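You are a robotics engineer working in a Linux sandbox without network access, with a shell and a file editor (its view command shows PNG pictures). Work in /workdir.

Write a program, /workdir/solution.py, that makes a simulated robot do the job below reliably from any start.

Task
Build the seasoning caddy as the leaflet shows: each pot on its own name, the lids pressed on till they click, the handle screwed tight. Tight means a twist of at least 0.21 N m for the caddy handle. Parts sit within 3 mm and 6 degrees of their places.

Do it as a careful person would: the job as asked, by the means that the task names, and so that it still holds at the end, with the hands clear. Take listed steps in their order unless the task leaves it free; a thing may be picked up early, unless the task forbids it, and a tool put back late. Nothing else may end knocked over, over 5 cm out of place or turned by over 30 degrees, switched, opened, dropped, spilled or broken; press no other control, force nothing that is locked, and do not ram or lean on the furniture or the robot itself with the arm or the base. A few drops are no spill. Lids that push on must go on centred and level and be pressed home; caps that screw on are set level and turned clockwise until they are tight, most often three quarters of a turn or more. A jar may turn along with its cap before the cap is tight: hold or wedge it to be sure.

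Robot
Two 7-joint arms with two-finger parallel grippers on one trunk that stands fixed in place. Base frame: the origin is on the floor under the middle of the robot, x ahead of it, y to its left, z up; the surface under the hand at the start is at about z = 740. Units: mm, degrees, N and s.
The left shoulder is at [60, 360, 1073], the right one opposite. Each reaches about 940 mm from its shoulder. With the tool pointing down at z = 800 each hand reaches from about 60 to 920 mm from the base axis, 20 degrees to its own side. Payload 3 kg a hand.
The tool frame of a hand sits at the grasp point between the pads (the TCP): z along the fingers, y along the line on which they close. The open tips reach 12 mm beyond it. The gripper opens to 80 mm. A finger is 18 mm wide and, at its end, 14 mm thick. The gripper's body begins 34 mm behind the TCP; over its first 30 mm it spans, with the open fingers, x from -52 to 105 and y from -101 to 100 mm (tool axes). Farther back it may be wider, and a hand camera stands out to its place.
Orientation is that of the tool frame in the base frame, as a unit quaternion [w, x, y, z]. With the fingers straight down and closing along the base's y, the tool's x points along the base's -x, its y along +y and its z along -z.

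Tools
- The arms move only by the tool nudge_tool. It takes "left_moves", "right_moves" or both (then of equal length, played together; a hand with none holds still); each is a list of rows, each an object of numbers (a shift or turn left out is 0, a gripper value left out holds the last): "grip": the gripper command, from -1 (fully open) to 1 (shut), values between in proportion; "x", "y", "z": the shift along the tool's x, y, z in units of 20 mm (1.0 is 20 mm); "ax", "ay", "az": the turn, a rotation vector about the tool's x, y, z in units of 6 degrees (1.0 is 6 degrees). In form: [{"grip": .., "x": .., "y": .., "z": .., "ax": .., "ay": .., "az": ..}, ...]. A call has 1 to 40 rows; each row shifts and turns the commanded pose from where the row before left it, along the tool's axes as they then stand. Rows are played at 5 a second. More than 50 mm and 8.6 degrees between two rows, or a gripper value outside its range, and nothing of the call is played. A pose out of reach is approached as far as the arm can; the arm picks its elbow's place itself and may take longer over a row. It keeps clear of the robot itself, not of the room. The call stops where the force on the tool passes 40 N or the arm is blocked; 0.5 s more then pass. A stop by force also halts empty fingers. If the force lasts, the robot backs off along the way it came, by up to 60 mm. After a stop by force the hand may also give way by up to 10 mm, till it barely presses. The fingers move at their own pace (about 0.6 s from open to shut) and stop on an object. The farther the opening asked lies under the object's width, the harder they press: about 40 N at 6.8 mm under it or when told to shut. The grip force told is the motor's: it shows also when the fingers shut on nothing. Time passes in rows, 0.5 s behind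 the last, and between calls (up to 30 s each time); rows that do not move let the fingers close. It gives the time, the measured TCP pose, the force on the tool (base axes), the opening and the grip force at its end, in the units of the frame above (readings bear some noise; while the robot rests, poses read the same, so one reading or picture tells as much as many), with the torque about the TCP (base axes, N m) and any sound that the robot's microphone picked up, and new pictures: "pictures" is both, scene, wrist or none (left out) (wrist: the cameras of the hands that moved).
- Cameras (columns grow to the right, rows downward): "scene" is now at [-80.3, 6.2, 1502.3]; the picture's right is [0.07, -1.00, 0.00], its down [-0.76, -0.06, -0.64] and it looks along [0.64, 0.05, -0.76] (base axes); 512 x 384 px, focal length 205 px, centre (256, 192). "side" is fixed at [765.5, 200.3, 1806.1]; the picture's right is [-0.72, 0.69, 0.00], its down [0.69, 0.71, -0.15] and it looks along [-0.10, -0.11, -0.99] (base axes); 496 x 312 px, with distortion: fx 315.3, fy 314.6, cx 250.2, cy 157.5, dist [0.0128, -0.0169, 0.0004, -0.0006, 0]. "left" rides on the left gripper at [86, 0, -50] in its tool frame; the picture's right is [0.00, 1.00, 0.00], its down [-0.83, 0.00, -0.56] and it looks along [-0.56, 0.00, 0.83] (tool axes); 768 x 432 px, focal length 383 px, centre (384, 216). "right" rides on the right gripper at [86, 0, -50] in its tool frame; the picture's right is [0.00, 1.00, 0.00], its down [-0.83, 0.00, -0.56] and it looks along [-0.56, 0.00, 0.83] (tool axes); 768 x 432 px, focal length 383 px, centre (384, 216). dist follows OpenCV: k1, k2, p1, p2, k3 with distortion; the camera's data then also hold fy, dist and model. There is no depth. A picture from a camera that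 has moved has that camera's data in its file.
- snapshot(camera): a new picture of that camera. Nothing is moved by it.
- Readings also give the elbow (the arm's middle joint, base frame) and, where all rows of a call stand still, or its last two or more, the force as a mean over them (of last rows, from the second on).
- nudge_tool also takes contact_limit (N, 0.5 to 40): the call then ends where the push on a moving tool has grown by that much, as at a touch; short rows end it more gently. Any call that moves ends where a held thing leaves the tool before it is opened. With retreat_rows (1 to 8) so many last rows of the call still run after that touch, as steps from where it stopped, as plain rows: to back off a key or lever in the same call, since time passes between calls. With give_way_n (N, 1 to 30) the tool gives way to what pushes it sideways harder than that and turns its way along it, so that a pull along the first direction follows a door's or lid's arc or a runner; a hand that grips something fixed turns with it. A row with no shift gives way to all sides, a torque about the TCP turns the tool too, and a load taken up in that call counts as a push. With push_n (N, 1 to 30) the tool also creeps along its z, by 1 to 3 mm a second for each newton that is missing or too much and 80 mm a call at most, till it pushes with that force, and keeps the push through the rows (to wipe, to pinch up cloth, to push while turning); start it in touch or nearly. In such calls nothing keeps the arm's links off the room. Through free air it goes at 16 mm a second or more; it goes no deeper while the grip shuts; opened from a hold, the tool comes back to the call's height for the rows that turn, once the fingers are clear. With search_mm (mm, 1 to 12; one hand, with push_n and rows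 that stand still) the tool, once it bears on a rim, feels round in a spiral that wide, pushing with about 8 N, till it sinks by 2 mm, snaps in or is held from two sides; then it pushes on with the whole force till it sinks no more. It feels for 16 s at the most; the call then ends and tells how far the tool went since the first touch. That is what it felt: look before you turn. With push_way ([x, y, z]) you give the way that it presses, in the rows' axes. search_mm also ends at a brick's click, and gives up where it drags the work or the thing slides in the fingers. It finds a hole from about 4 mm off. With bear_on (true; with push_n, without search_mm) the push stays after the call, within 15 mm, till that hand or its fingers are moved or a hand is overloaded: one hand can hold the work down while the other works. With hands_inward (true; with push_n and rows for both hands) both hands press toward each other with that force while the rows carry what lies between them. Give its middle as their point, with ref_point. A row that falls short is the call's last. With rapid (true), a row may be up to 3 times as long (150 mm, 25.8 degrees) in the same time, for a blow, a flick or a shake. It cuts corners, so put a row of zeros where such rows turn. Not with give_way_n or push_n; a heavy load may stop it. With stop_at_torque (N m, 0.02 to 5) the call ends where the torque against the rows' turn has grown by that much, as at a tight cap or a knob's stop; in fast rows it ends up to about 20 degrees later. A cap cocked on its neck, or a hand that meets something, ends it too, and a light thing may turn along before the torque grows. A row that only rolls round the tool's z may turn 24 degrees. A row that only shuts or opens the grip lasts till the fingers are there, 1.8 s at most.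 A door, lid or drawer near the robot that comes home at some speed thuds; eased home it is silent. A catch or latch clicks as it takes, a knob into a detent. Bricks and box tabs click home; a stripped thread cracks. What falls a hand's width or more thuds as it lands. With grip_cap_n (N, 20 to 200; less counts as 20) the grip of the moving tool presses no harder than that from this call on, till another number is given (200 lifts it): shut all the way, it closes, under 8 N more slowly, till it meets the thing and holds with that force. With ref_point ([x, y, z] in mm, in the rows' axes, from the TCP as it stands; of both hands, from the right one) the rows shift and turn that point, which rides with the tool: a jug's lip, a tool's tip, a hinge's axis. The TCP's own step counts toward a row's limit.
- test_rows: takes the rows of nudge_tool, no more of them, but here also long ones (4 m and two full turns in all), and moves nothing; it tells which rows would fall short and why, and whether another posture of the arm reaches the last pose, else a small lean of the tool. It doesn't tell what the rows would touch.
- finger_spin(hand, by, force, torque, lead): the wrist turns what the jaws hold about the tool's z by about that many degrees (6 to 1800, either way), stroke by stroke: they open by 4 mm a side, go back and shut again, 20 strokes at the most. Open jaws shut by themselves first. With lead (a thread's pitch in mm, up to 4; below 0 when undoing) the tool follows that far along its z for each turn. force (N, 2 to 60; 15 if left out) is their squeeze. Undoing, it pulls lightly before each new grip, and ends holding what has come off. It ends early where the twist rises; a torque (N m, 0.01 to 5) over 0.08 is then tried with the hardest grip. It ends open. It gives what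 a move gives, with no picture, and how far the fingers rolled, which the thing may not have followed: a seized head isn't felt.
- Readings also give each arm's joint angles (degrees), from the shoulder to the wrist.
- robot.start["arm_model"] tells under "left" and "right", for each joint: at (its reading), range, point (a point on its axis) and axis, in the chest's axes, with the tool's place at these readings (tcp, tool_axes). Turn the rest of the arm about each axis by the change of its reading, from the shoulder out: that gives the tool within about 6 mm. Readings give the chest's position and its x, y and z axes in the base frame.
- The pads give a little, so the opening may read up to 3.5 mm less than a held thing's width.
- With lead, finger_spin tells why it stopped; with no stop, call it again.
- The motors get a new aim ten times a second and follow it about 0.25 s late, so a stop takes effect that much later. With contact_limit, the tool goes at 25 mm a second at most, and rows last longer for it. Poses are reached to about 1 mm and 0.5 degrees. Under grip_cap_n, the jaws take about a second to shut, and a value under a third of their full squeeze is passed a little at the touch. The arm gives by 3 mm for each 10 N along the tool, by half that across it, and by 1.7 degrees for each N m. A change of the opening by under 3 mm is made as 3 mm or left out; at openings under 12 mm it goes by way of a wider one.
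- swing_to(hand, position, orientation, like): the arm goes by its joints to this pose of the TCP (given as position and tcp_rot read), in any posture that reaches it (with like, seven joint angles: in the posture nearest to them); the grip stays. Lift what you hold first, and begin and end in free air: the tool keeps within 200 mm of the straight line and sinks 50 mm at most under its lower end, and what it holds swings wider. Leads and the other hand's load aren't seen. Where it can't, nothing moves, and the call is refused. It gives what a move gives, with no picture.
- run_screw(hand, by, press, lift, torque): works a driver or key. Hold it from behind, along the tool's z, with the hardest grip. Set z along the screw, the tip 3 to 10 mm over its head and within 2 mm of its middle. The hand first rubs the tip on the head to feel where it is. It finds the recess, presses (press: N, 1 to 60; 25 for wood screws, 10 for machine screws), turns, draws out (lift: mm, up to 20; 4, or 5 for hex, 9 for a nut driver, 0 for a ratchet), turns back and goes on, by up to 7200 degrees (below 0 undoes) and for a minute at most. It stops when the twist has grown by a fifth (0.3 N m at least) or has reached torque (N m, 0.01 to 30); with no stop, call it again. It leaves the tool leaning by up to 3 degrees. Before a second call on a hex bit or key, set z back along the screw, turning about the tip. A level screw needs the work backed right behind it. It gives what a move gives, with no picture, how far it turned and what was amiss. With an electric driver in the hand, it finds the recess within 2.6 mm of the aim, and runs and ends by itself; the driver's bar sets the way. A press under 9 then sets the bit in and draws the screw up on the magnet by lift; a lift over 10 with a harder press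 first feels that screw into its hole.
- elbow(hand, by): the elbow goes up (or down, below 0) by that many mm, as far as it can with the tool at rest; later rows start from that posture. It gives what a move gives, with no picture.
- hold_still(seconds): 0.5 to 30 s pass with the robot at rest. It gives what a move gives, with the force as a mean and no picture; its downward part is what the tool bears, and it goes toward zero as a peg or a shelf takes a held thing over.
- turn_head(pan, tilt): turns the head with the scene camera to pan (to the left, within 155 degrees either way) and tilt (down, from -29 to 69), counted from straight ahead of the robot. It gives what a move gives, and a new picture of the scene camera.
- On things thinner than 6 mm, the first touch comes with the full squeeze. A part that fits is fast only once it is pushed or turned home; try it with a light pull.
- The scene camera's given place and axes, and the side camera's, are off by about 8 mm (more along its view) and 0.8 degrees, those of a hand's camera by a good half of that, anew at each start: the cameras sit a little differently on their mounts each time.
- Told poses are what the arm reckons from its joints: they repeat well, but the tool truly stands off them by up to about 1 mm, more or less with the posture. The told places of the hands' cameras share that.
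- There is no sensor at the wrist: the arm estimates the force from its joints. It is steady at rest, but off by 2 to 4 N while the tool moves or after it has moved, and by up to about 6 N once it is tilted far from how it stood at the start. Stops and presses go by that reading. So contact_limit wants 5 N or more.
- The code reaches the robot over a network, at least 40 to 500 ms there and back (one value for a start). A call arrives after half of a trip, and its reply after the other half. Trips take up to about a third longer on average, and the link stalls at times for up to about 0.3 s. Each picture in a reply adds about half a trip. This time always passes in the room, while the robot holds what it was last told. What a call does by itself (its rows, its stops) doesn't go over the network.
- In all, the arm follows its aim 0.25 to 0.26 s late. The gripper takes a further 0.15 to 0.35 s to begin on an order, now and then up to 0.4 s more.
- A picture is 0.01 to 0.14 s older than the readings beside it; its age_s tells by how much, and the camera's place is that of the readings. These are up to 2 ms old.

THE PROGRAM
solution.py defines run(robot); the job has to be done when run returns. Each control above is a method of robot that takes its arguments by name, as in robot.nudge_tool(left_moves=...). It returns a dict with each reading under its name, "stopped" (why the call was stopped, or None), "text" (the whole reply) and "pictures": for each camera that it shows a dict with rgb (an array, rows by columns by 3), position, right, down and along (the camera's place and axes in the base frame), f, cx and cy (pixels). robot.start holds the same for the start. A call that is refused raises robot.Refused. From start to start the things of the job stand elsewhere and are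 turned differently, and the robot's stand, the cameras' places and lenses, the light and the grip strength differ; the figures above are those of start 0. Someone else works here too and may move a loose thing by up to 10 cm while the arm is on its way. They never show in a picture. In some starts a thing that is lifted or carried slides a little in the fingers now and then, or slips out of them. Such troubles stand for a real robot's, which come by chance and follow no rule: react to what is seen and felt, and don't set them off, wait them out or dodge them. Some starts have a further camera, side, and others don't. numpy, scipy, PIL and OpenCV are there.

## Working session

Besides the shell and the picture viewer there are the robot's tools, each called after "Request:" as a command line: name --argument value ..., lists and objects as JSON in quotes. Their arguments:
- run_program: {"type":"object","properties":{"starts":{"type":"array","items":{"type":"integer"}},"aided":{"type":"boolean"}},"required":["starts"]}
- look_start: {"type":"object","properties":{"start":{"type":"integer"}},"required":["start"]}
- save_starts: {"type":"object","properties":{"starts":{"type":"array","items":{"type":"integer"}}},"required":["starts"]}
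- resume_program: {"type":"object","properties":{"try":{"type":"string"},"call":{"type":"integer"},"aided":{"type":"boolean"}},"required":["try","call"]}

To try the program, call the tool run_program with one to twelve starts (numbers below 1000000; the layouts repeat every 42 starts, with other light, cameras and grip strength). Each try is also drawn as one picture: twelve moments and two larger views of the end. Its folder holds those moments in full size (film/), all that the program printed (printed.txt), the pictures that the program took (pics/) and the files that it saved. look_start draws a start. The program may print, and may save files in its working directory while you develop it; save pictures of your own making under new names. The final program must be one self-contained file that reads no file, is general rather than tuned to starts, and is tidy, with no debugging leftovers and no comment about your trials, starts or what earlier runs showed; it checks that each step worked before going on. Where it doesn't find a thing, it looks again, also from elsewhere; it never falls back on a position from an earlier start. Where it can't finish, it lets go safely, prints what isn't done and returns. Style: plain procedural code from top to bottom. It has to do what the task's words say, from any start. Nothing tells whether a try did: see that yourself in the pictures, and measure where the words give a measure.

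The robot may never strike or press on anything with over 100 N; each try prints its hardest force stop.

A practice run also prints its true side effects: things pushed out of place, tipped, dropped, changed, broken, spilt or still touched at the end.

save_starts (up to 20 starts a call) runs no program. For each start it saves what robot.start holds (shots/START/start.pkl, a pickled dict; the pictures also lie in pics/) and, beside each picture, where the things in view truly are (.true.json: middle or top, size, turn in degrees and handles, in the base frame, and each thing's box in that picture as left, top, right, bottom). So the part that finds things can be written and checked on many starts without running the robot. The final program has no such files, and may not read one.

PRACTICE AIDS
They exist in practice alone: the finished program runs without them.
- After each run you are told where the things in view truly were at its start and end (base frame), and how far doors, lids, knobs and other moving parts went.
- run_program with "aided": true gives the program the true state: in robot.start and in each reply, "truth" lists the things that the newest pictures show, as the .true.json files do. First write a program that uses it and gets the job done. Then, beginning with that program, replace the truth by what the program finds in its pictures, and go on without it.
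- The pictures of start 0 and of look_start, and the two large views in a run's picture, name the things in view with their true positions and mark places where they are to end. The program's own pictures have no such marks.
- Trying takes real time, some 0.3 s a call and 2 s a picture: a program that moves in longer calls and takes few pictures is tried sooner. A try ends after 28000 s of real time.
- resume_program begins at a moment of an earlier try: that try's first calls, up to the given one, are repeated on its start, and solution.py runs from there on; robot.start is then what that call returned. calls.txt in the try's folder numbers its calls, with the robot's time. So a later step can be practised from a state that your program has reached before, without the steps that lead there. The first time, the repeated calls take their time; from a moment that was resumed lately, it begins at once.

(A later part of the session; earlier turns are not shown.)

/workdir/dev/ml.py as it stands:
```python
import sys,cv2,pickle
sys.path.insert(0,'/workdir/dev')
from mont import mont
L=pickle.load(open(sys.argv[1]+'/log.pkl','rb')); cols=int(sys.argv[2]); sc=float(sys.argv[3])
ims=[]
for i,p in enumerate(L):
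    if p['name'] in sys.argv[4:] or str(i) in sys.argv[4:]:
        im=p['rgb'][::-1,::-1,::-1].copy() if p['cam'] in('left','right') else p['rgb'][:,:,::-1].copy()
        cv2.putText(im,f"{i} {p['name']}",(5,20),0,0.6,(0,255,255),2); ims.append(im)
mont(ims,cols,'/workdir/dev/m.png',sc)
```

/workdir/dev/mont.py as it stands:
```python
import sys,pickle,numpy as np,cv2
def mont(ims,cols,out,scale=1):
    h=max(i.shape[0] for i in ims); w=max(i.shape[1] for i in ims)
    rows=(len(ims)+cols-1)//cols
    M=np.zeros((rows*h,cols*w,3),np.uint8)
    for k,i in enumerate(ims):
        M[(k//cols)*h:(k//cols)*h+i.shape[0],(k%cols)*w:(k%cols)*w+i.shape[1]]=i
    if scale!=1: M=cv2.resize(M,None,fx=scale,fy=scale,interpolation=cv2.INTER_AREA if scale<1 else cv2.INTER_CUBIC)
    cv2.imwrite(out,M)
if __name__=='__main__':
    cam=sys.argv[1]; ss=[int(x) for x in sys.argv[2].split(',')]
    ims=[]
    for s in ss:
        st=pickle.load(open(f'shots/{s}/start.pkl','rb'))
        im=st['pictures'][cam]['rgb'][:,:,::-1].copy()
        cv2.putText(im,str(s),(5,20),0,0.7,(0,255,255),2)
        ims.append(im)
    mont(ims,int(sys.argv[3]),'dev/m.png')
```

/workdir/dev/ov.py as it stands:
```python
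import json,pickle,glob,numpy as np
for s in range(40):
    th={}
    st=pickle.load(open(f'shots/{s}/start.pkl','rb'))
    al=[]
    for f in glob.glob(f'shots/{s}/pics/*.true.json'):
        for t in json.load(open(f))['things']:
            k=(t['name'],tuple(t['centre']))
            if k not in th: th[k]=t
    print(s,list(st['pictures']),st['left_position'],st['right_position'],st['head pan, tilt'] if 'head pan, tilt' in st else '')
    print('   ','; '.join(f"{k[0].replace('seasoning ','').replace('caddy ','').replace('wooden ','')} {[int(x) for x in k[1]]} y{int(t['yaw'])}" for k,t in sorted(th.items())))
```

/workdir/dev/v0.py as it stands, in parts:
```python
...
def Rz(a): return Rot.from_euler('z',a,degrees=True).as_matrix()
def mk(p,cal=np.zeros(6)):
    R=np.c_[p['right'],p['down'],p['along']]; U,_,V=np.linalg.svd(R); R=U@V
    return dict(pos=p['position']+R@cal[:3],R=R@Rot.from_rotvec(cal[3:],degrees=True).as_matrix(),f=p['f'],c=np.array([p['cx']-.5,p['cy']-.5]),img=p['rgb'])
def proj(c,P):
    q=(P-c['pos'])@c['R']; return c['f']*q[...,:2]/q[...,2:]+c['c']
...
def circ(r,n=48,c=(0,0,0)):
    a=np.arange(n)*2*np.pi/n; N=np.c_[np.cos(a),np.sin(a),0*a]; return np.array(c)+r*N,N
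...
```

View /workdir/dev/m.png

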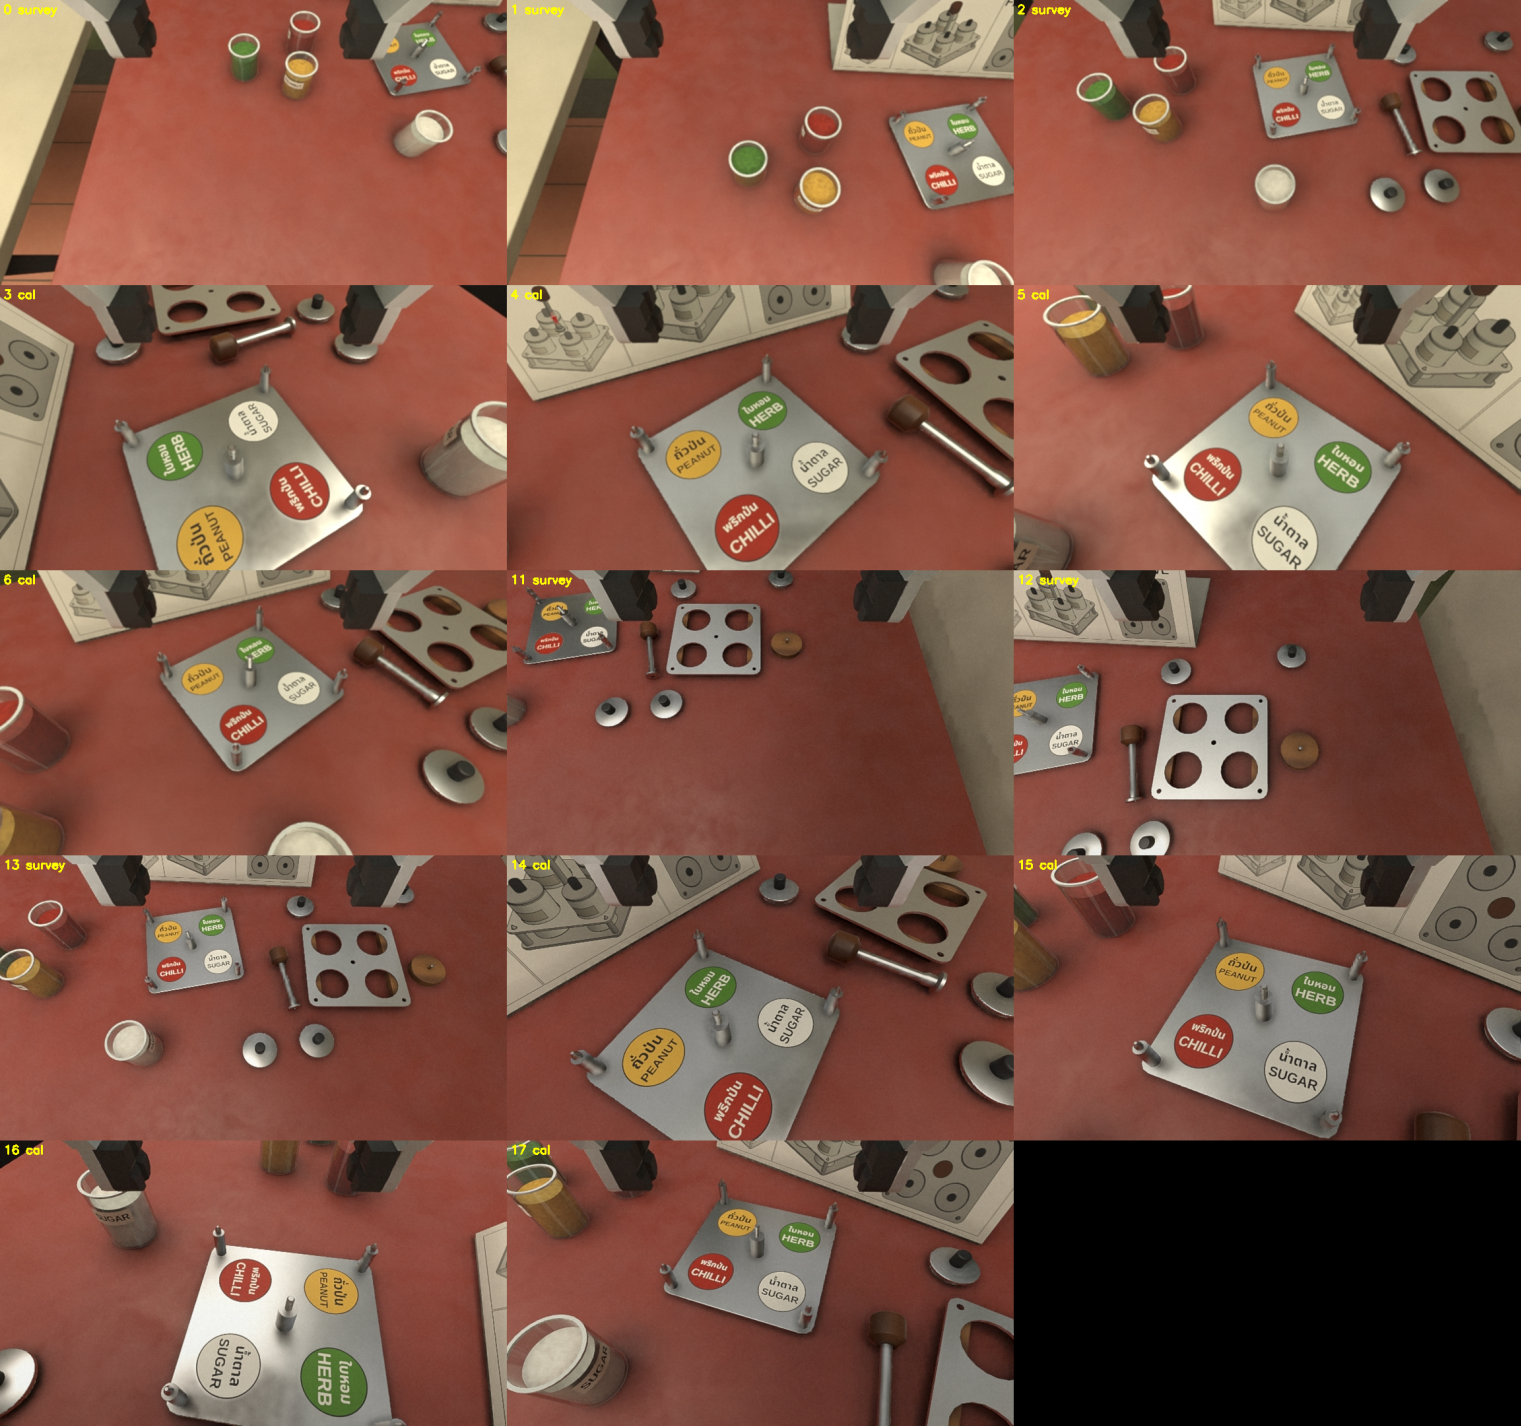

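```bash
cd /workdir; python3 dev/ml.py runs/014_start29 3 0.66 7 8 9 10 11 12 13 14 15 16 17 18 19 20 21 22 23; python3 dev/ov.py | cut -c1-900 | head -40
```

```text
0 ['scene', 'right', 'left', 'side'] [494.3, 308.2, 1004.3] [628.0, -156.8, 982.3] [4.2, 49.8]
    base [723, 199, 766] y13; handle [387, -83, 754] y106; leaflet [947, 98, 873] y-89; well plate [530, -132, 755] y-103; chilli pot [541, 440, 775] y-150; herb pot [694, 454, 775] y140; peanut pot [513, 175, 775] y-124; pot lid [487, 38, 754] y6; pot lid [517, 303, 754] y15; pot lid [703, -332, 754] y89; pot lid [713, -170, 754] y39; sugar pot [791, 414, 775] y5; peg stand [620, -305, 751] y-90; plate rest [538, -164, 747] y-89
1 ['scene', 'right', 'left', 'side'] [525.8, 178.9, 1020.2] [524.6, -256.3, 1064.9] [-1.7, 47.4]
    base [507, 41, 766] y-162; handle [738, -462, 754] y125; well plate [683, -265, 755] y-91; chilli pot [737, 235, 775] y-59; herb pot [681, -25, 775] y100; peanut pot [491, 203, 775] y-59; pot lid [545, -196, 754] y10; pot lid [615, 261, 754] y-159; pot lid [666, -127, 754] y91; pot lid [714, -554, 754] y147; sugar pot [795, 96, 775] y-77; peg stand [620, -455, 751] y-90; plate rest [683, -265, 747] y-91
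2 ['scene', 'right', 'left', 'side'] [558.3, 344.5, 1028.3] [552.0, -184.6, 980.3] [3.3, 48.6]
    base [496, 19, 766] y-67; handle [674, -143, 760] y172; well plate [760, -302, 741] y-1; chilli pot [798, 272, 775] y67; herb pot [689, 107, 775] y-97; peanut pot [590, 243, 775] y104; pot lid [461, 209, 754] y-160; pot lid [711, 23, 754] y-31; pot lid [733, -79, 754] y120; pot lid [779, 129, 754] y-65; sugar pot [577, 328, 775] y-81; peg stand [620, -355, 751] y-90; plate rest [615, -210, 747] y-97
3 ['scene', 'right', 'left', 'side'] [554.6, 280.2, 991.2] [576.9, -284.4, 1049.8] [-5.1, 49.0]
    base [718, 4, 766] y124; handle [704, -419, 759] y37; well plate [642, -216, 755] y-89; chilli pot [737, 175, 775] y-107; herb pot [556, 194, 775] y-81; peanut pot [819, 382, 775] y125; pot lid [435, 134, 754] y-155; pot lid [523, -68, 754] y-67; pot lid [692, 371, 754] y170; pot lid [785, -177, 754] y20; sugar pot [730, 274, 775] y-107; peg stand [683, -370, 751] y-94; plate rest [642, -216, 747] y-89
4 ['scene', 'right', 'left', 'side'] [475.5, 288.7, 986.1] [625.1, -147.2, 1067.4] [4.1, 50.4]
    base [656, 193, 766] y-95; handle [642, -341, 754] y-93; well plate [439, -111, 741] y0; chilli pot [738, 375, 775] y121; herb pot [645, 551, 775] y-143; peanut pot [563, 32, 775] y69; pot lid [475, 146, 754] y167; pot lid [486, -274, 754] y77; pot lid [567, 349, 754] y75; pot lid [715, 9, 754] y177; sugar pot [791, 270, 775] y176; peg stand [620, -255, 751] y-90; plate rest [630, -120, 747] y-90
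5 ['scene', 'right', 'left', 'side'] [570.2, 373.6, 1077.0] [633.5, -232.3, 1000.4] [0.4, 48.9]
    base [693, 103, 766] y99; handle [560, -421, 754] y167; leaflet [910, 16, 873] y-90; well plate [478, 5, 741] y92; chilli pot [588, 471, 775] y-133; herb pot [696, 466, 775] y54; peanut pot [465, 329, 775] y84; pot lid [474, 140, 754] y-172; pot lid [497, 227, 754] y-89; pot lid [748, -348, 754] y-107; pot lid [753, -236, 754] y-89; sugar pot [683, 334, 775] y60; peg stand [621, -340, 751] y-113; plate rest [630, -170, 747] y-90
6 ['scene', 'right', 'left', 'side'] [528.8, 210.6, 1077.2] [490.9, -186.8, 1011.9] [-0.8, 45.2]
    base [741, -34, 766] y83; handle [799, -418, 754] y28; well plate [680, -270, 755] y-90; chilli pot [690, 131, 775] y119; herb pot [832, 362, 775] y88; peanut pot [550, 82, 775] y14; pot lid [559, -5, 754] y93; pot lid [581, -115, 754] y-160; pot lid [592, 220, 754] y99; pot lid [923, -313, 754] y173; sugar pot [758, 240, 775] y-84; peg stand [670, -405, 751] y-90; plate rest [680, -270, 747] y-90
7 ['scene', 'right', 'left', 'side'] [554.6, 194.2, 1078.0] [613.5, -210.4, 1081.6] [5.4, 46.7]
    base [720, 19, 766] y-79; handle [651, -149, 755] y-166; well plate [680, -270, 755] y-90; chilli pot [742, 252, 775] y159; herb pot [683, 364, 775] y95; peanut pot [643, 265, 775] y-122; pot lid [526, -104, 754] y-7; pot lid [541, -194, 754] y-179; pot lid [817, -189, 754] y-104; pot lid [852, -400, 754] y-58; sugar pot [526, 75, 775] y19; peg stand [670, -405, 751] y-90; plate rest [680, -270, 747] y-90
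8 ['scene', 'right', 'left', 'side'] [499.8, 296.4, 1077.0] [619.8, -131.8, 1066.1] [2.0, 48.6]
    base [587, 31, 766] y112; handle [808, -430, 754] y-80; leaflet [954, 30, 873] y-90; well plate [609, -193, 752] y99; chilli pot [713, 460, 775] y121; herb pot [755, 227, 775] y162; peanut pot [617, 196, 775] y40; pot lid [441, 391, 754] y-46; pot lid [612, 294, 754] y166; pot lid [784, 23, 754] y156; pot lid [837, -255, 754] y-24; sugar pot [799, 317, 775] y99; peg stand [725, -370, 751] y-111; plate rest [684, -218, 747] y-90
9 ['scene', 'right', 'left', 'side'] [515.9, 222.0, 980.4] [545.2, -219.2, 1081.8] [4.5, 50.1]
    base [791, -71, 766] y86; handle [779, -231, 754] y10; well plate [429, -151, 741] y124; chilli pot [617, 401, 775] y154; herb pot [630, -8, 775] y-70; peanut pot [549, 239, 775] y-68; pot lid [623, -99, 754] y4; pot lid [655, 225, 754] y-83; pot lid [768, 185, 754] y141; pot lid [885, -421, 754] y-81; sugar pot [788, 80, 775] y52; peg stand [670, -405, 751] y-90; plate rest [680, -270, 747] y-90
10 ['scene', 'right', 'left', 'side'] [406.8, 318.6, 1048.1] [405.8, -60.4, 1050.6] [0.3, 51.5]
    base [670, 130, 766] y-90; handle [481, -342, 754] y147; well plate [424, 59, 741] y10; chilli pot [713, 418, 775] y95; herb pot [570, 451, 775] y-2; peanut pot [575, 364, 775] y-124; pot lid [358, 382, 754] y75; pot lid [580, 272, 754] y-37; pot lid [747, -23, 754] y79; pot lid [889, -245, 754] y-33; sugar pot [702, 289, 775] y-40; peg stand [500, -252, 751] y-52; plate rest [630, -120, 747] y-90
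11 ['scene', 'right', 'left', 'side'] [665.2, 163.1, 1041.2] [604.2, -317.6, 1063.3] [-3.2, 49.5]
    base [701, -10, 766] y-75; handle [538, -469, 754] y-165; leaflet [935, -11, 873] y-89; well plate [536, -241, 755] y-89; chilli pot [730, 266, 775] y-81; herb pot [481, 60, 775] y67; peanut pot [494, -58, 775] y115; pot lid [404, 227, 754] y-104; pot lid [691, 168, 754] y-39; pot lid [761, -347, 754] y-96; pot lid [766, -227, 754] y167; sugar pot [725, 384, 775] y156; peg stand [573, -440, 751] y-92; plate rest [594, -236, 747] y-83
12 ['scene', 'right', 'left', 'side'] [624.6, 194.7, 1077.5] [505.4, -229.5, 1039.2] [-3.8, 49.1]
    base [630, -83, 766] y-85; handle [842, -425, 754] y-78; well plate [608, -298, 755] y73; chilli pot [784, 282, 775] y72; herb pot [697, 183, 775] y99; peanut pot [786, 93, 775] y151; pot lid [447, -33, 754] y173; pot lid [569, 324, 754] y-39; pot lid [766, -228, 754] y161; pot lid [789, -27, 754] y-56; sugar pot [404, 122, 775] y25; peg stand [620, -455, 751] y-90; plate rest [630, -320, 747] y-90
13 ['scene', 'right', 'left', 'side'] [519.9, 136.8, 1072.5] [518.0, -191.9, 1021.2] [-6.2, 47.2]
    base [678, -2, 766] y162; handle [528, -444, 754] y167; well plate [541, -220, 755] y9; chilli pot [380, 180, 775] y-169; herb pot [792, 355, 775] y113; peanut pot [525, 216, 775] y-94; pot lid [481, 115, 754] y140; pot lid [637, 352, 754] y144; pot lid [770, -342, 754] y4; pot lid [931, -324, 754] y163; sugar pot [743, 205, 775] y128; peg stand [620, -405, 751] y-90; plate rest [514, -245, 747] y-84
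14 ['scene', 'right', 'left', 'side'] [507.3, 200.3, 1087.0] [585.4, -254.4, 1011.1] [2.4, 45.7]
    base [674, 22, 766] y-90; handle [730, -430, 754] y-3; well plate [617, -193, 755] y-72; chilli pot [897, 314, 775] y-88; herb pot [599, 389, 775] y159; peanut pot [472, 90, 775] y141; pot lid [584, 241, 754] y-133; pot lid [770, 181, 754] y120; pot lid [788, -167, 754] y-170; pot lid [800, -360, 754] y28; sugar pot [521, -37, 775] y165; peg stand [671, -353, 751] y-103; plate rest [630, -220, 747] y-90
15 ['scene', 'right', 'left', 'side'] [583.9, 281.1, 1061.3] [360.2, -653.6, 1032.9] [-7.2, 42.3]
    base [784, -78, 766] y75; handle [778, -413, 754] y24; well plate [482, -283, 741] y73; chilli pot [851, 302, 775] y-73; herb pot [471, 95, 775] y-133; peanut pot [581, 87, 775] y-4; pot lid [609, 357, 754] y98; pot lid [658, 203, 754] y-101; pot lid [839, -257, 754] y-77; pot lid [929, -376, 754] y-104; sugar pot [671, 82, 775] y-24
16 ['scene', 'right', 'left', 'side'] [591.7, 229.3, 1017.9] [643.5, -242.7, 1077.2] [4.1, 48.8]
    base [715, -30, 766] y29; handle [533, -227, 754] y165; well plate [712, -262, 755] y-86; chilli pot [609, 158, 775] y27; herb pot [423, 38, 775] y-100; peanut pot [702, 179, 775] y-109; pot lid [520, 64, 754] y-178; pot lid [551, -137, 754] y-176; pot lid [559, 298, 754] y158; pot lid [903, -358, 754] y-142; sugar pot [873, 309, 775] y157; peg stand [670, -405, 751] y-90; plate rest [712, -262, 747] y-86
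17 ['scene', 'right', 'left', 'side'] [626.7, 176.4, 1000.7] [490.6, -234.2, 1006.3] [-8.0, 48.8]
    base [666, -78, 766] y-90; handle [680, -501, 754] y-42; leaflet [954, -70, 873] y-90; well plate [611, -307, 755] y108; chilli pot [677, 291, 775] y-171; herb pot [428, 129, 775] y-67; peanut pot [805, -87, 775] y121; pot lid [540, 253, 754] y-17; pot lid [555, 85, 754] y117; pot lid [788, -254, 754] y-67; pot lid [804, -399, 754] y76; sugar pot [706, 96, 775] y139; peg stand [573, -471, 751] y-79; plate rest [630, -320, 747] y-90
18 ['scene', 'right', 'left', 'side'] [529.8, 318.2, 1071.9] [584.1, -207.3, 1078.7] [-0.3, 46.0]
    base [552, -33, 766] y-85; handle [490, -203, 754] y-173; well plate [823, -379, 741] y93; chilli pot [936, 320, 775] y154; herb pot [637, 156, 775] y115; peanut pot [748, 221, 775] y16; pot lid [457, 305, 754] y-94; pot lid [709, 316, 754] y-121; pot lid [765, 49, 754] y28; pot lid [814, -235, 754] y157; sugar pot [523, 214, 775] y-132; peg stand [620, -355, 751] y-90; plate rest [630, -220, 747] y-90
19 ['scene', 'right', 'left', 'side'] [545.1, 280.4, 1071.1] [594.4, -116.4, 1085.5] [0.5, 44.8]
    base [664, 91, 766] y-89; handle [821, -208, 754] y-78; well plate [558, -111, 741] y-83; chilli pot [875, 363, 775] y69; herb pot [752, 317, 775] y-96; peanut pot [489, 130, 775] y145; pot lid [492, 35, 754] y-60; pot lid [492, 306, 754] y-46; pot lid [754, -284, 754] y-150; pot lid [804, 109, 754] y-59; sugar pot [633, 262, 775] y-64; peg stand [620, -305, 751] y-90; plate rest [744, -113, 747] y-94
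```

View /workdir/dev/m.png

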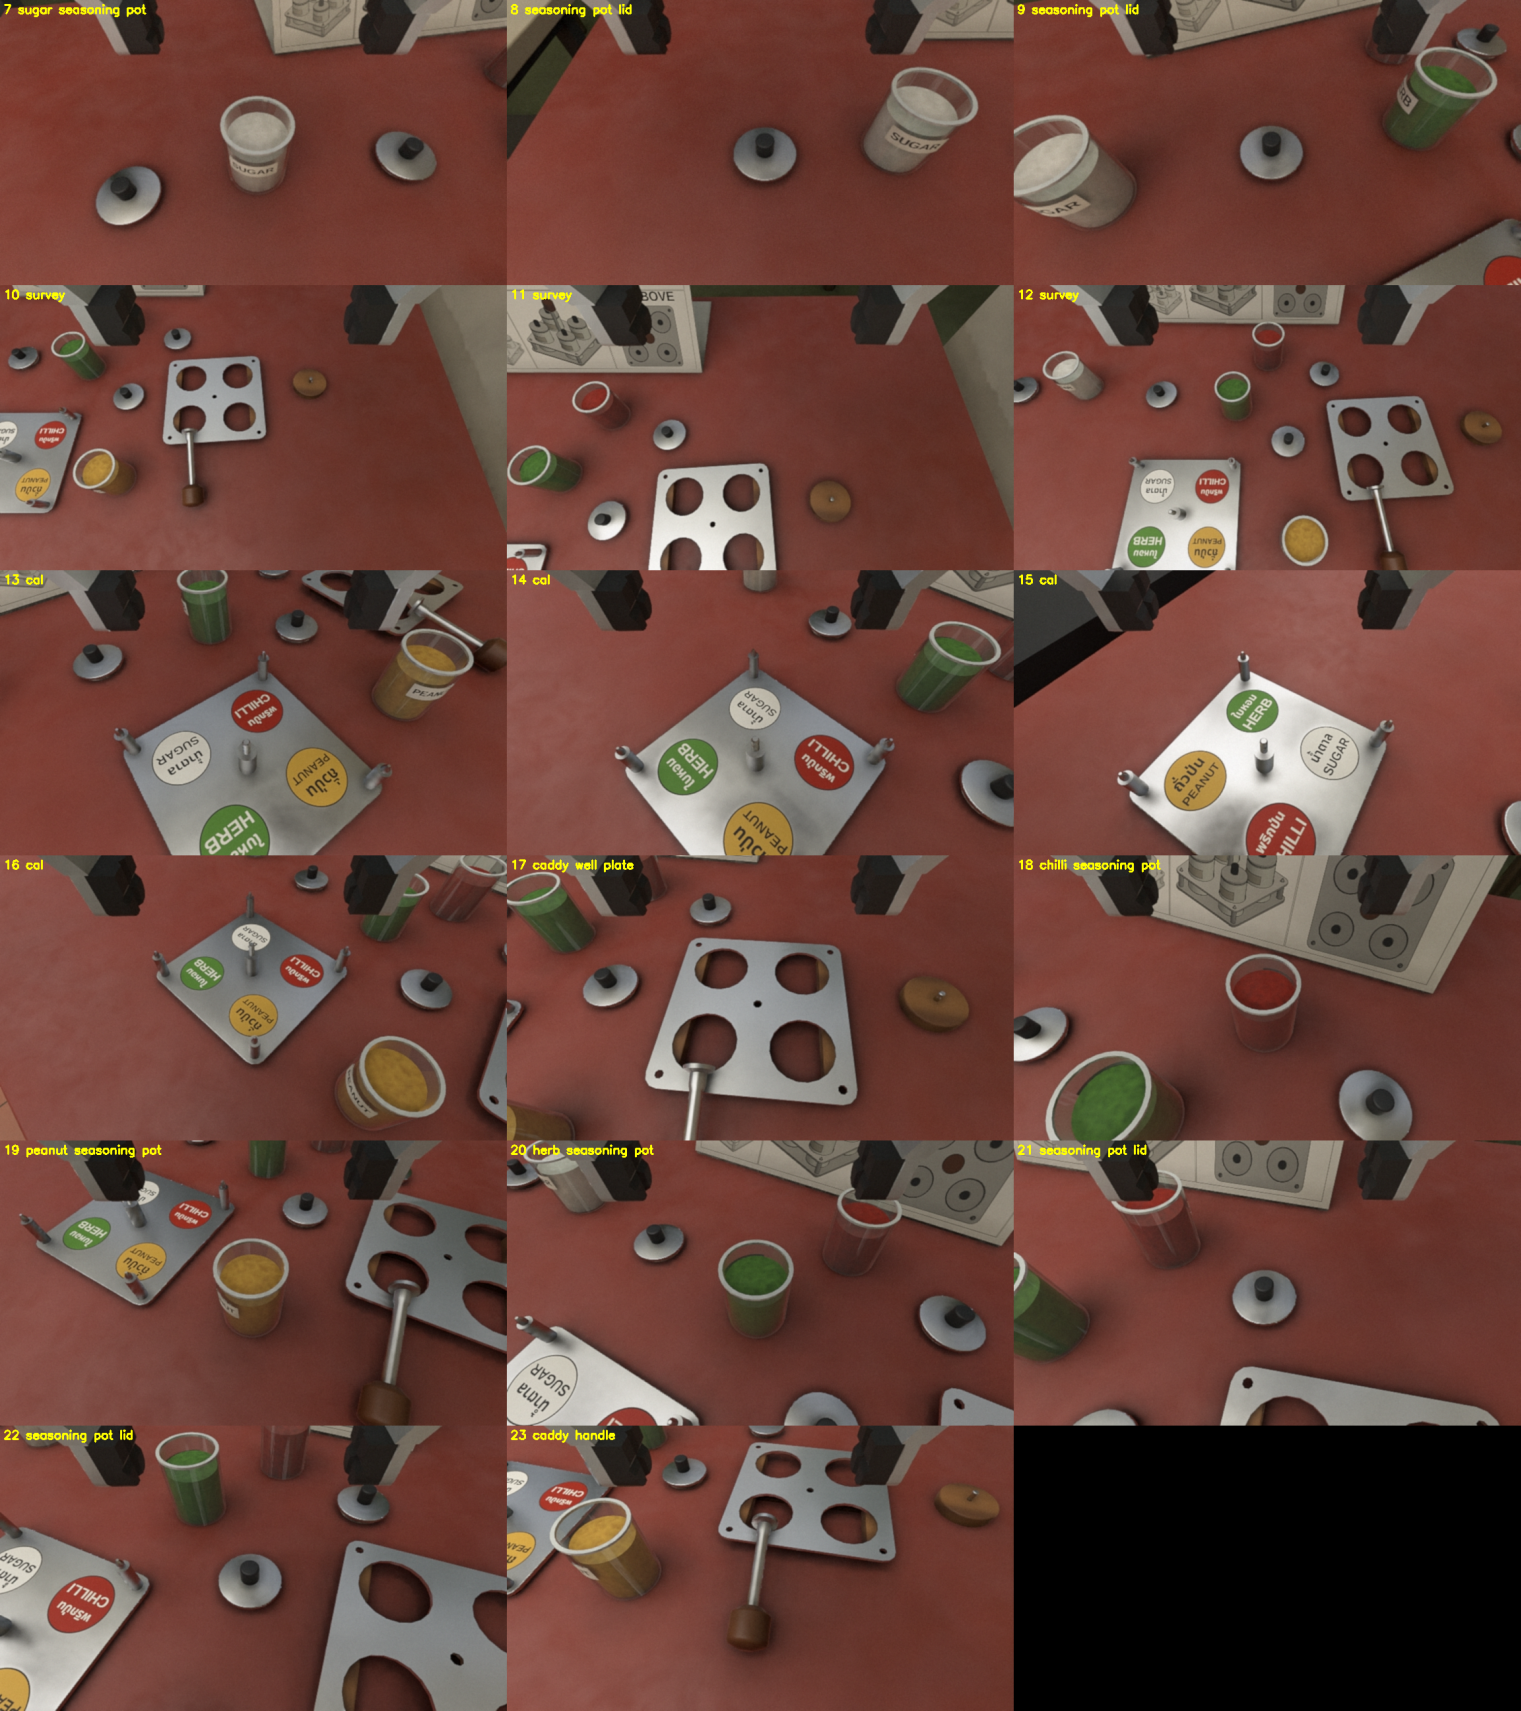

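```bash
cd /workdir; cat > dev/data.py <<'E'
import pickle,glob,json,numpy as np,os
def shots():
    for d in sorted(glob.glob('/workdir/shots/*'),key=lambda s:int(s.split('/')[-1])):
        st=pickle.load(open(d+'/start.pkl','rb')); th={}
        for f in glob.glob(d+'/pics/*.true.json'):
            for t in json.load(open(f))['things']: th[t['name'],tuple(t['centre'])]=t
        yield int(d.split('/')[-1]),st,list(th.values())
def logs(pat='/workdir/runs/014_*'):
    for d in sorted(glob.glob(pat)):
        L=pickle.load(open(d+'/log.pkl','rb')); th={}
        for p in L:
            for t in p['truth'] or []: th[t['name'],tuple(t['centre'])]=t
        yield d.split('start')[-1],L,list(th.values())
E
cat > dev/c1.py <<'E'
from v0 import *
from data import *
import collections
np.set_printoptions(precision=2,suppress=True,linewidth=170)
D=collections.defaultdict(list)
def ring(r,z,c,n=24): return circ(r,n,(c[0],c[1],z))[0]
def do(p,th):
    c=mk(p); im=cv2.GaussianBlur(p['rgb'].astype(np.float32),(0,0),.7)+4
    F=np.dstack([np.log(im[...,0]/im[...,1]),np.log(im[...,1]/im[...,2]),np.log(im.mean(2))])
    g=np.stack(np.meshgrid(np.arange(320,900,10.),np.arange(-580,560,10.),[740.]),-1).reshape(-1,3)
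    def sm(P):
        uv=proj(c,P); ok=(uv[:,0]>2)&(uv[:,0]<765)&(uv[:,1]>2)&(uv[:,1]<325)&((P-c['pos'])@c['R'][:,2]>0)
        return F[uv[ok,1].round().astype(int),uv[ok,0].round().astype(int)],ok.all()
    t,_=sm(g)
    if len(t)<200: return
    t=t[t[:,0]>.45]
    t0=np.median(t,0); D['table0'].append(t0); D['table']+=list(t[::20]-t0)
    def add(n,P):
        v,ok=sm(P)
        if ok: D[n].append(np.median(v,0)-t0)
    for t in th:
        n=t['name']; q=t['centre']
        if n.endswith('pot'): add(n,ring(8,797,q)); 
        if 'lid' in n: add('lid',ring(19,751,q)); add('knob',ring(3,765,q))
        if 'stand' in n: add('stand',ring(18,752,q))
        if 'base' in n:
            R=Rz(t['yaw'])
            for k,d in zip(['dherb','dpeanut','dchilli','dsugar'],[(42,42),(-42,42),(-42,-42),(42,-42)]): add(k,ring(21,747,q+R@[*d,0]))
            add('base',ring(22,747,q))
        if 'well' in n: add('plate',ring(18,q[2]+1,q))
        if 'leaflet' in n: add('leaflet',ring(30,0,[0,0])@np.array([[.45,0,.89],[0,1,0],[0,0,0]])+[q[0]-96+25,q[1],790])
        if 'handle' in n:
            v,ok=sm(ring(43,757,q,72))
            if ok:
                s=ndi.uniform_filter1d(v,5,axis=0,mode='wrap'); s=s[s[:,0]>t0[0]-.2]
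                if len(s): D['hknob'].append(s[s[:,1].argmax()]-t0)
for s,st,th in shots():
    for h in('left','right'): do(st['pictures'][h],th)
for s,L,th in logs():
    for p in L: do(p,th)
for k,v in sorted(D.items()):
    v=np.array(v); print(f'{k:22s}',len(v),*[np.percentile(v[:,i],[2,10,50,90,98]) for i in range(3)])
E
cd dev; python3 c1.py
```

```text
base                   169 [-0.65 -0.64 -0.62 -0.58 -0.54] [-0.17 -0.16 -0.13 -0.09 -0.08] [0.13 0.21 0.43 0.67 0.89]
chilli seasoning pot   67 [-0.13  0.29  0.34  0.36  0.37] [-0.03  0.04  0.06  0.08  0.09] [-0.27 -0.19 -0.08  0.05  0.15]
dchilli                159 [-0.43 -0.35  0.12  0.44  0.51] [-0.09 -0.06  0.03  0.13  0.16] [-0.15 -0.09  0.08  0.4   0.58]
dherb                  159 [-0.99 -0.98 -0.88 -0.71 -0.66] [0.01 0.09 0.44 0.65 0.69] [-0.1  -0.02  0.13  0.38  0.63]
dpeanut                165 [-0.5  -0.42 -0.39 -0.36 -0.32] [0.22 0.41 0.57 0.67 0.7 ] [0.28 0.35 0.48 0.65 0.73]
dsugar                 156 [-0.63 -0.61 -0.59 -0.57 -0.52] [-0.16 -0.1  -0.08 -0.06 -0.05] [0.39 0.62 0.8  0.98 1.09]
herb seasoning pot     87 [-0.98 -0.97 -0.95 -0.83 -0.78] [0.22 0.36 0.56 0.59 0.59] [-0.22 -0.14 -0.03  0.09  0.17]
hknob                  59 [-0.2  -0.17 -0.12 -0.05 -0.01] [0.19 0.21 0.27 0.35 0.4 ] [-0.93 -0.82 -0.56 -0.34 -0.18]
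knob                   370 [-0.64 -0.63 -0.6  -0.51 -0.13] [-0.14 -0.13 -0.11 -0.07 -0.02] [-1.   -0.77 -0.48 -0.1   0.17]
leaflet                4 [-0.57 -0.57 -0.56 -0.56 -0.56] [-0.03 -0.03 -0.03 -0.02 -0.02] [0.19 0.21 0.28 0.44 0.49]
lid                    348 [-0.65 -0.64 -0.62 -0.58 -0.55] [-0.16 -0.14 -0.13 -0.09 -0.04] [-0.05  0.15  0.39  0.62  0.82]
peanut seasoning pot   87 [-0.44 -0.38 -0.36 -0.35 -0.31] [0.24 0.58 0.62 0.63 0.64] [0.23 0.28 0.37 0.51 0.61]
plate                  75 [-0.65 -0.64 -0.62 -0.58 -0.56] [-0.16 -0.15 -0.13 -0.07 -0.02] [0.22 0.34 0.69 0.92 1.02]
stand                  67 [-0.28 -0.27 -0.26 -0.25 -0.24] [0.24 0.26 0.29 0.31 0.33] [-0.11 -0.04  0.03  0.12  0.21]
sugar seasoning pot    77 [-0.63 -0.61 -0.59 -0.58 -0.55] [-0.09 -0.08 -0.07 -0.06 -0.05] [0.64 0.7  0.78 0.89 0.99]
table                  19848 [-0.13 -0.07 -0.    0.05  0.09] [-0.04 -0.03  0.    0.03  0.07] [-0.47 -0.18 -0.    0.19  0.28]
table0                 282 [0.55 0.58 0.62 0.67 0.75] [0.11 0.12 0.16 0.22 0.23] [4.18 4.28 4.43 4.62 4.71]
```

```bash
cd /workdir; python3 - <<'E'
import pickle,numpy as np
np.set_printoptions(precision=2,suppress=True,linewidth=170)
st=pickle.load(open('shots/0/start.pkl','rb'))
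import pprint; pprint.pprint(st['arm_model'],width=170)
for s in (5,15,23):
    st=pickle.load(open(f'shots/{s}/start.pkl','rb')); print(st['chest position'],st['chest axes'],st['arm_model']['left'].keys() if isinstance(st['arm_model']['left'],dict) else '')
E
python3 dev/ov.py | sed -n 41,80p | cut -c1-420 | grep -v "^[0-9]"
```

```text
{'left': {'at': [2.03, -13.82, 4.74, 144.53, 1.51, 49.31, 5.67],
          'axis': [[0.0, 0.0, -1.0],
                   [0.0355, 0.9994, 0.0],
                   [0.2387, -0.0085, -0.971],
                   [0.1155, 0.9931, 0.0197],
                   [-0.754, 0.0747, 0.6526],
                   [0.0984, 0.9951, -0.0003],
                   [0.0009, 0.0002, 1.0]],
          'point': [[60.0, 360.0, 0.0],
                    [60.0, 360.0, 0.0],
                    [-15.4, 362.7, 306.9],
                    [64.1, 353.0, 326.5],
                    [407.0, 316.9, 138.4],
                    [407.0, 316.9, 138.4],
                    [494.5, 308.2, 31.3]],
          'range': [[-164.0, 164.0], [-99.0, 99.0], [-164.0, 164.0], [6.0, 174.0], [-164.0, 164.0], [-33.0, 179.0], [-209.0, 119.0]],
          'slides': [False, False, False, False, False, False, False],
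          'tcp': [494.4, 308.2, -68.7],
          'tool_axes': [[-1.0, -0.0005, 0.0009], [-0.0005, 1.0, -0.0002], [-0.0009, -0.0002, -1.0]]},
 'right': {'at': [14.34, 14.8, 5.65, 112.78, -1.83, 52.52, 20.89],
           'axis': [[0.0, 0.0, 1.0],
                    [-0.2477, 0.9688, 0.0],
                    [0.2475, 0.0633, 0.9668],
                    [-0.3387, 0.9406, 0.0251],
                    [0.7411, 0.2831, -0.6087],
                    [-0.3571, 0.9341, -0.0003],
                    [-0.0001, -0.0003, -1.0]],
           'point': [[60.0, -360.0, 0.0],
                     [60.0, -360.0, 0.0],
                     [138.2, -340.0, 305.5],
                     [213.1, -312.5, 284.5],
                     [545.5, -188.3, 116.2],
                     [545.5, -188.3, 116.2],
                     [627.7, -156.9, 9.2]],
           'range': [[-164.0, 164.0], [-99.0, 99.0], [-164.0, 164.0], [6.0, 174.0], [-164.0, 164.0], [-33.0, 179.0], [-209.0, 119.0]],
           'slides': [False, False, False, False, False, False, False],
           'tcp': [627.7, -156.9, -90.8],
           'tool_axes': [[-1.0, -0.0005, 0.0001], [-0.0005, 1.0, -0.0003], [-0.0001, -0.0003, -1.0]]}}
[0.0, 0.1, 1072.8] [[1.0, -0.0004, 0.0], [0.0004, 1.0, 0.0], [0.0, 0.0, 1.0]] dict_keys(['at', 'range', 'point', 'axis', 'slides', 'tcp', 'tool_axes'])
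[0.1, -0.1, 1073.2] [[1.0, -0.0004, 0.0], [0.0004, 1.0, 0.0], [0.0, 0.0, 1.0]] dict_keys(['at', 'range', 'point', 'axis', 'slides', 'tcp', 'tool_axes'])
[0.1, -0.0, 1073.2] [[1.0, -0.0004, 0.0], [0.0004, 1.0, 0.0], [0.0, 0.0, 1.0]] dict_keys(['at', 'range', 'point', 'axis', 'slides', 'tcp', 'tool_axes'])
    base [670, 80, 766] y-90; handle [612, -17, 754] y-89; well plate [815, -266, 741] y10; chilli pot [848, 369, 775] y-102; herb pot [718, 258, 775] y30; peanut pot [498, 27, 775] y-65; pot lid [479, 139, 754] y47; pot lid [690, 341, 754] y84; pot lid [790, -100, 754] y19; pot lid [801, 7, 754] y-164; sugar pot [604, 296, 775] y-114; peg stand [620, -305, 751] y-90; plate rest [607, -174, 747] y-100
    base [668, 122, 766] y-90; handle [796, -54, 754] y4; well plate [425, -10, 741] y61; chilli pot [720, 341, 775] y104; herb pot [759, 441, 775] y-4; peanut pot [545, 407, 775] y161; pot lid [463, 162, 754] y-109; pot lid [592, 283, 754] y-66; pot lid [734, -307, 754] y119; pot lid [876, -152, 754] y4; sugar pot [801, 202, 775] y96; peg stand [620, -255, 751] y-90; plate rest [630, -120, 747] y-90
    base [566, -102, 766] y9; handle [687, -549, 754] y-36; leaflet [944, -93, 873] y-92; well plate [623, -318, 755] y-92; chilli pot [767, -18, 775] y177; herb pot [565, 194, 775] y-67; peanut pot [796, 209, 775] y43; pot lid [466, 125, 754] y6; pot lid [611, 95, 754] y-74; pot lid [747, -479, 754] y-135; pot lid [770, -144, 754] y-108; sugar pot [689, 108, 775] y92; peg stand [620, -455, 751] y-90; plate rest [623
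    base [801, 42, 766] y-84; handle [799, -276, 754] y94; well plate [684, -168, 755] y-89; chilli pot [607, 78, 775] y-10; herb pot [640, 180, 775] y88; peanut pot [716, 437, 775] y157; pot lid [511, 29, 754] y148; pot lid [607, -22, 754] y-22; pot lid [831, 362, 754] y-48; pot lid [848, -231, 754] y159; sugar pot [757, 261, 775] y80; peg stand [715, -350, 751] y-71; plate rest [684, -168, 747] y-89
    base [650, -77, 766] y-88; handle [624, -499, 754] y-37; leaflet [954, -20, 873] y-90; well plate [577, -275, 755] y-2; chilli pot [789, 237, 775] y-71; herb pot [492, 33, 775] y14; peanut pot [672, 195, 775] y-169; pot lid [489, 174, 754] y-37; pot lid [562, 267, 754] y-119; pot lid [792, -108, 754] y-41; pot lid [853, -300, 754] y56; sugar pot [631, 91, 775] y-40; peg stand [599, -431, 751] y-85; plate rest [63
    base [670, 30, 766] y-90; handle [449, -325, 754] y-101; well plate [735, -157, 751] y87; chilli pot [747, 200, 775] y-81; herb pot [726, 359, 775] y160; peanut pot [495, 159, 775] y-80; pot lid [502, -115, 754] y137; pot lid [609, 207, 754] y-169; pot lid [643, 358, 754] y166; pot lid [805, 25, 754] y51; sugar pot [544, 336, 775] y18; peg stand [461, -268, 751] y-51; plate rest [630, -220, 747] y-90
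    base [753, -37, 766] y-58; handle [874, -379, 754] y-44; well plate [636, -263, 755] y-176; chilli pot [901, 271, 775] y-57; herb pot [751, 136, 775] y141; peanut pot [536, 268, 775] y124; pot lid [531, 26, 754] y73; pot lid [580, -75, 754] y85; pot lid [601, 145, 754] y-120; pot lid [815, -249, 754] y43; sugar pot [802, 341, 775] y50; peg stand [670, -405, 751] y-90; plate rest [680, -270, 747] y-90
    base [720, 80, 766] y-90; handle [612, -345, 754] y176; well plate [634, -123, 754] y103; chilli pot [783, 312, 775] y-53; herb pot [695, 439, 775] y130; peanut pot [687, 266, 775] y-99; pot lid [542, 329, 754] y-6; pot lid [563, 208, 754] y-119; pot lid [814, -150, 754] y-56; pot lid [907, -215, 754] y-17; sugar pot [833, 216, 775] y-171; peg stand [682, -311, 751] y-84; plate rest [678, -171, 747] y-93
    base [729, 59, 766] y96; handle [594, -431, 754] y-88; well plate [469, -145, 741] y70; chilli pot [618, 232, 775] y155; herb pot [477, 51, 775] y-122; peanut pot [771, 230, 775] y-49; pot lid [546, 343, 754] y-170; pot lid [568, 51, 754] y-34; pot lid [812, -261, 754] y139; pot lid [939, -318, 754] y-74; sugar pot [834, -124, 775] y-176; peg stand [637, -386, 751] y-114; plate rest [680, -220, 747] y-90
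    base [478, 32, 766] y90; handle [459, -257, 762] y-171; well plate [587, -284, 755] y-86; chilli pot [766, -95, 775] y71; herb pot [660, -40, 775] y147; peanut pot [445, -139, 775] y-123; pot lid [593, -128, 754] y-75; pot lid [682, 96, 754] y-32; pot lid [692, 351, 754] y-75; pot lid [728, -199, 754] y-66; sugar pot [699, 236, 775] y-110; peg stand [620, -455, 751] y-90; plate rest [587, -284, 747] y-86
    base [748, -36, 766] y85; handle [759, -491, 754] y-75; well plate [763, -270, 755] y-86; chilli pot [643, 318, 775] y26; herb pot [738, 356, 775] y131; peanut pot [840, 182, 775] y-15; pot lid [519, 84, 754] y-103; pot lid [553, -300, 754] y71; pot lid [580, -121, 754] y-71; pot lid [849, 388, 754] y137; sugar pot [892, -9, 775] y-64; peg stand [720, -405, 751] y-90; plate rest [763, -270, 747] y-86
    base [664, -76, 766] y-90; handle [818, -240, 754] y1; well plate [589, -284, 754] y104; chilli pot [769, 259, 775] y147; herb pot [664, 109, 775] y-86; peanut pot [481, 60, 775] y89; pot lid [516, -82, 754] y-25; pot lid [551, 203, 754] y-164; pot lid [784, -421, 754] y3; pot lid [802, -123, 754] y96; sugar pot [595, 297, 775] y146; peg stand [620, -455, 751] y-90; plate rest [619, -323, 747] y-83
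    base [641, 35, 766] y77; handle [778, -370, 754] y-7; well plate [507, -191, 755] y82; chilli pot [790, 55, 775] y97; herb pot [643, 376, 775] y53; peanut pot [747, 337, 775] y152; pot lid [456, 73, 754] y-114; pot lid [660, 223, 754] y-82; pot lid [696, -255, 754] y-52; pot lid [762, -135, 754] y2; sugar pot [472, 189, 775] y178; peg stand [620, -355, 751] y-90; plate rest [570, -221, 747] y-91
    base [710, 142, 766] y-91; handle [789, -256, 754] y-3; well plate [555, -109, 750] y1; chilli pot [879, 448, 775] y32; herb pot [638, 334, 775] y57; peanut pot [530, 231, 775] y109; pot lid [772, -3, 754] y-7; pot lid [775, 398, 754] y-35; pot lid [827, 292, 754] y99; pot lid [911, -160, 754] y-88; sugar pot [731, 301, 775] y134; peg stand [670, -255, 751] y-90; plate rest [680, -120, 747] y-90
    base [723, 0, 766] y-92; handle [746, -492, 754] y-87; well plate [634, -198, 755] y-89; chilli pot [833, 258, 775] y116; herb pot [562, 304, 775] y-110; peanut pot [461, 194, 775] y10; pot lid [464, -101, 754] y-6; pot lid [742, 229, 754] y-176; pot lid [783, -162, 754] y-130; pot lid [805, 148, 754] y-100; sugar pot [535, 44, 775] y-88; peg stand [729, -433, 751] y-55; plate rest [625, -261, 747] y-98
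    base [696, 33, 766] y-88; handle [802, -233, 754] y3; well plate [441, -142, 741] y114; chilli pot [514, 167, 775] y130; herb pot [814, 400, 775] y-164; peanut pot [447, 310, 775] y179; pot lid [533, 39, 754] y-117; pot lid [661, 191, 754] y-141; pot lid [807, -384, 754] y12; pot lid [879, -206, 754] y-127; sugar pot [676, 365, 775] y-2; peg stand [620, -355, 751] y-90; plate rest [729, -157, 747] y-96
    base [531, 8, 766] y-114; handle [543, -374, 754] y23; well plate [630, -220, 755] y-90; chilli pot [655, 378, 775] y-68; herb pot [483, 195, 775] y58; peanut pot [722, 239, 775] y-94; pot lid [615, 226, 754] y59; pot lid [748, -21, 754] y124; pot lid [757, -368, 754] y162; pot lid [777, -229, 754] y40; sugar pot [874, 308, 775] y-37; peg stand [620, -355, 751] y-90; plate rest [630, -220, 747] y-90
    base [682, 5, 766] y168; handle [751, -358, 754] y67; well plate [586, -218, 755] y-91; chilli pot [724, 282, 775] y40; herb pot [590, 394, 775] y117; peanut pot [503, 6, 775] y120; pot lid [597, 175, 754] y-120; pot lid [735, 155, 754] y19; pot lid [740, -248, 754] y109; pot lid [741, -171, 754] y89; sugar pot [458, 300, 775] y-112; peg stand [666, -381, 751] y-86; plate rest [586, -218, 747] y-91
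    base [480, 87, 766] y-137; handle [599, -351, 754] y-132; well plate [563, -151, 755] y-101; chilli pot [670, 310, 775] y46; herb pot [785, 150, 775] y144; peanut pot [731, 23, 775] y-74; pot lid [680, 155, 754] y68; pot lid [766, -234, 754] y166; pot lid [821, -29, 754] y-124; pot lid [864, 469, 754] y63; sugar pot [766, 274, 775] y45; peg stand [638, -323, 751] y-117; plate rest [610, -159, 747] y-98
    base [564, 5, 766] y-4; handle [722, -454, 754] y-98; well plate [618, -213, 755] y-85; chilli pot [796, 316, 775] y141; herb pot [659, 300, 775] y-136; peanut pot [793, 147, 775] y-129; pot lid [498, 326, 754] y54; pot lid [524, 205, 754] y91; pot lid [750, -71, 754] y-169; pot lid [899, -224, 754] y18; sugar pot [694, 183, 775] y139; peg stand [674, -400, 751] y-67; plate rest [618, -213, 747] y-85
```

```bash
cd /workdir
cat > dev/c2.py <<'E'
from v0 import *
from data import *
from mont import mont
CEN=np.array([[0,0],[-.61,-.12],[-.95,.56],[-.37,.6],[.35,.07],[-.19,.28]],np.float32)
COL=np.array([[60,60,120],[220,220,220],[0,200,0],[0,220,255],[0,0,255],[200,60,0]],np.float32)
def classes(p):
    im=cv2.GaussianBlur(p['rgb'].astype(np.float32),(0,0),.7)+4
    F=np.dstack([np.log(im[...,0]/im[...,1]),np.log(im[...,1]/im[...,2])])
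    t=F[::4,::4].reshape(-1,2); t0=np.median(t[t[:,0]>.42],0)
    d=((F-t0)[:,:,None]-CEN); w=np.exp(-(d**2).sum(3)/2/.13**2); return w/(w.sum(2,keepdims=True)+.02)
ims=[]
for s,L,th in list(logs())[:4]:
    g=np.stack(np.meshgrid(np.arange(1100,200,-2.),np.arange(800,-800,-2.),[745.],indexing='ij'),-1)[:,:,0]
    acc=0;n=0
    for p in L:
        if p['name']!='survey': continue
        c=mk(p); uv=proj(c,g).astype(np.float32); ok=(uv[...,0]>1)&(uv[...,0]<766)&(uv[...,1]>1)&(uv[...,1]<335)
        acc=acc+cv2.remap((classes(p)@COL).astype(np.float32),uv[...,0],uv[...,1],1)*ok[...,None]; n=n+ok[...,None]
    ims.append((acc/np.maximum(n,1)).astype(np.uint8))
mont(ims,2,'/workdir/dev/m.png')
E
cd dev; python3 c2.py
```

```text
(no output)
```

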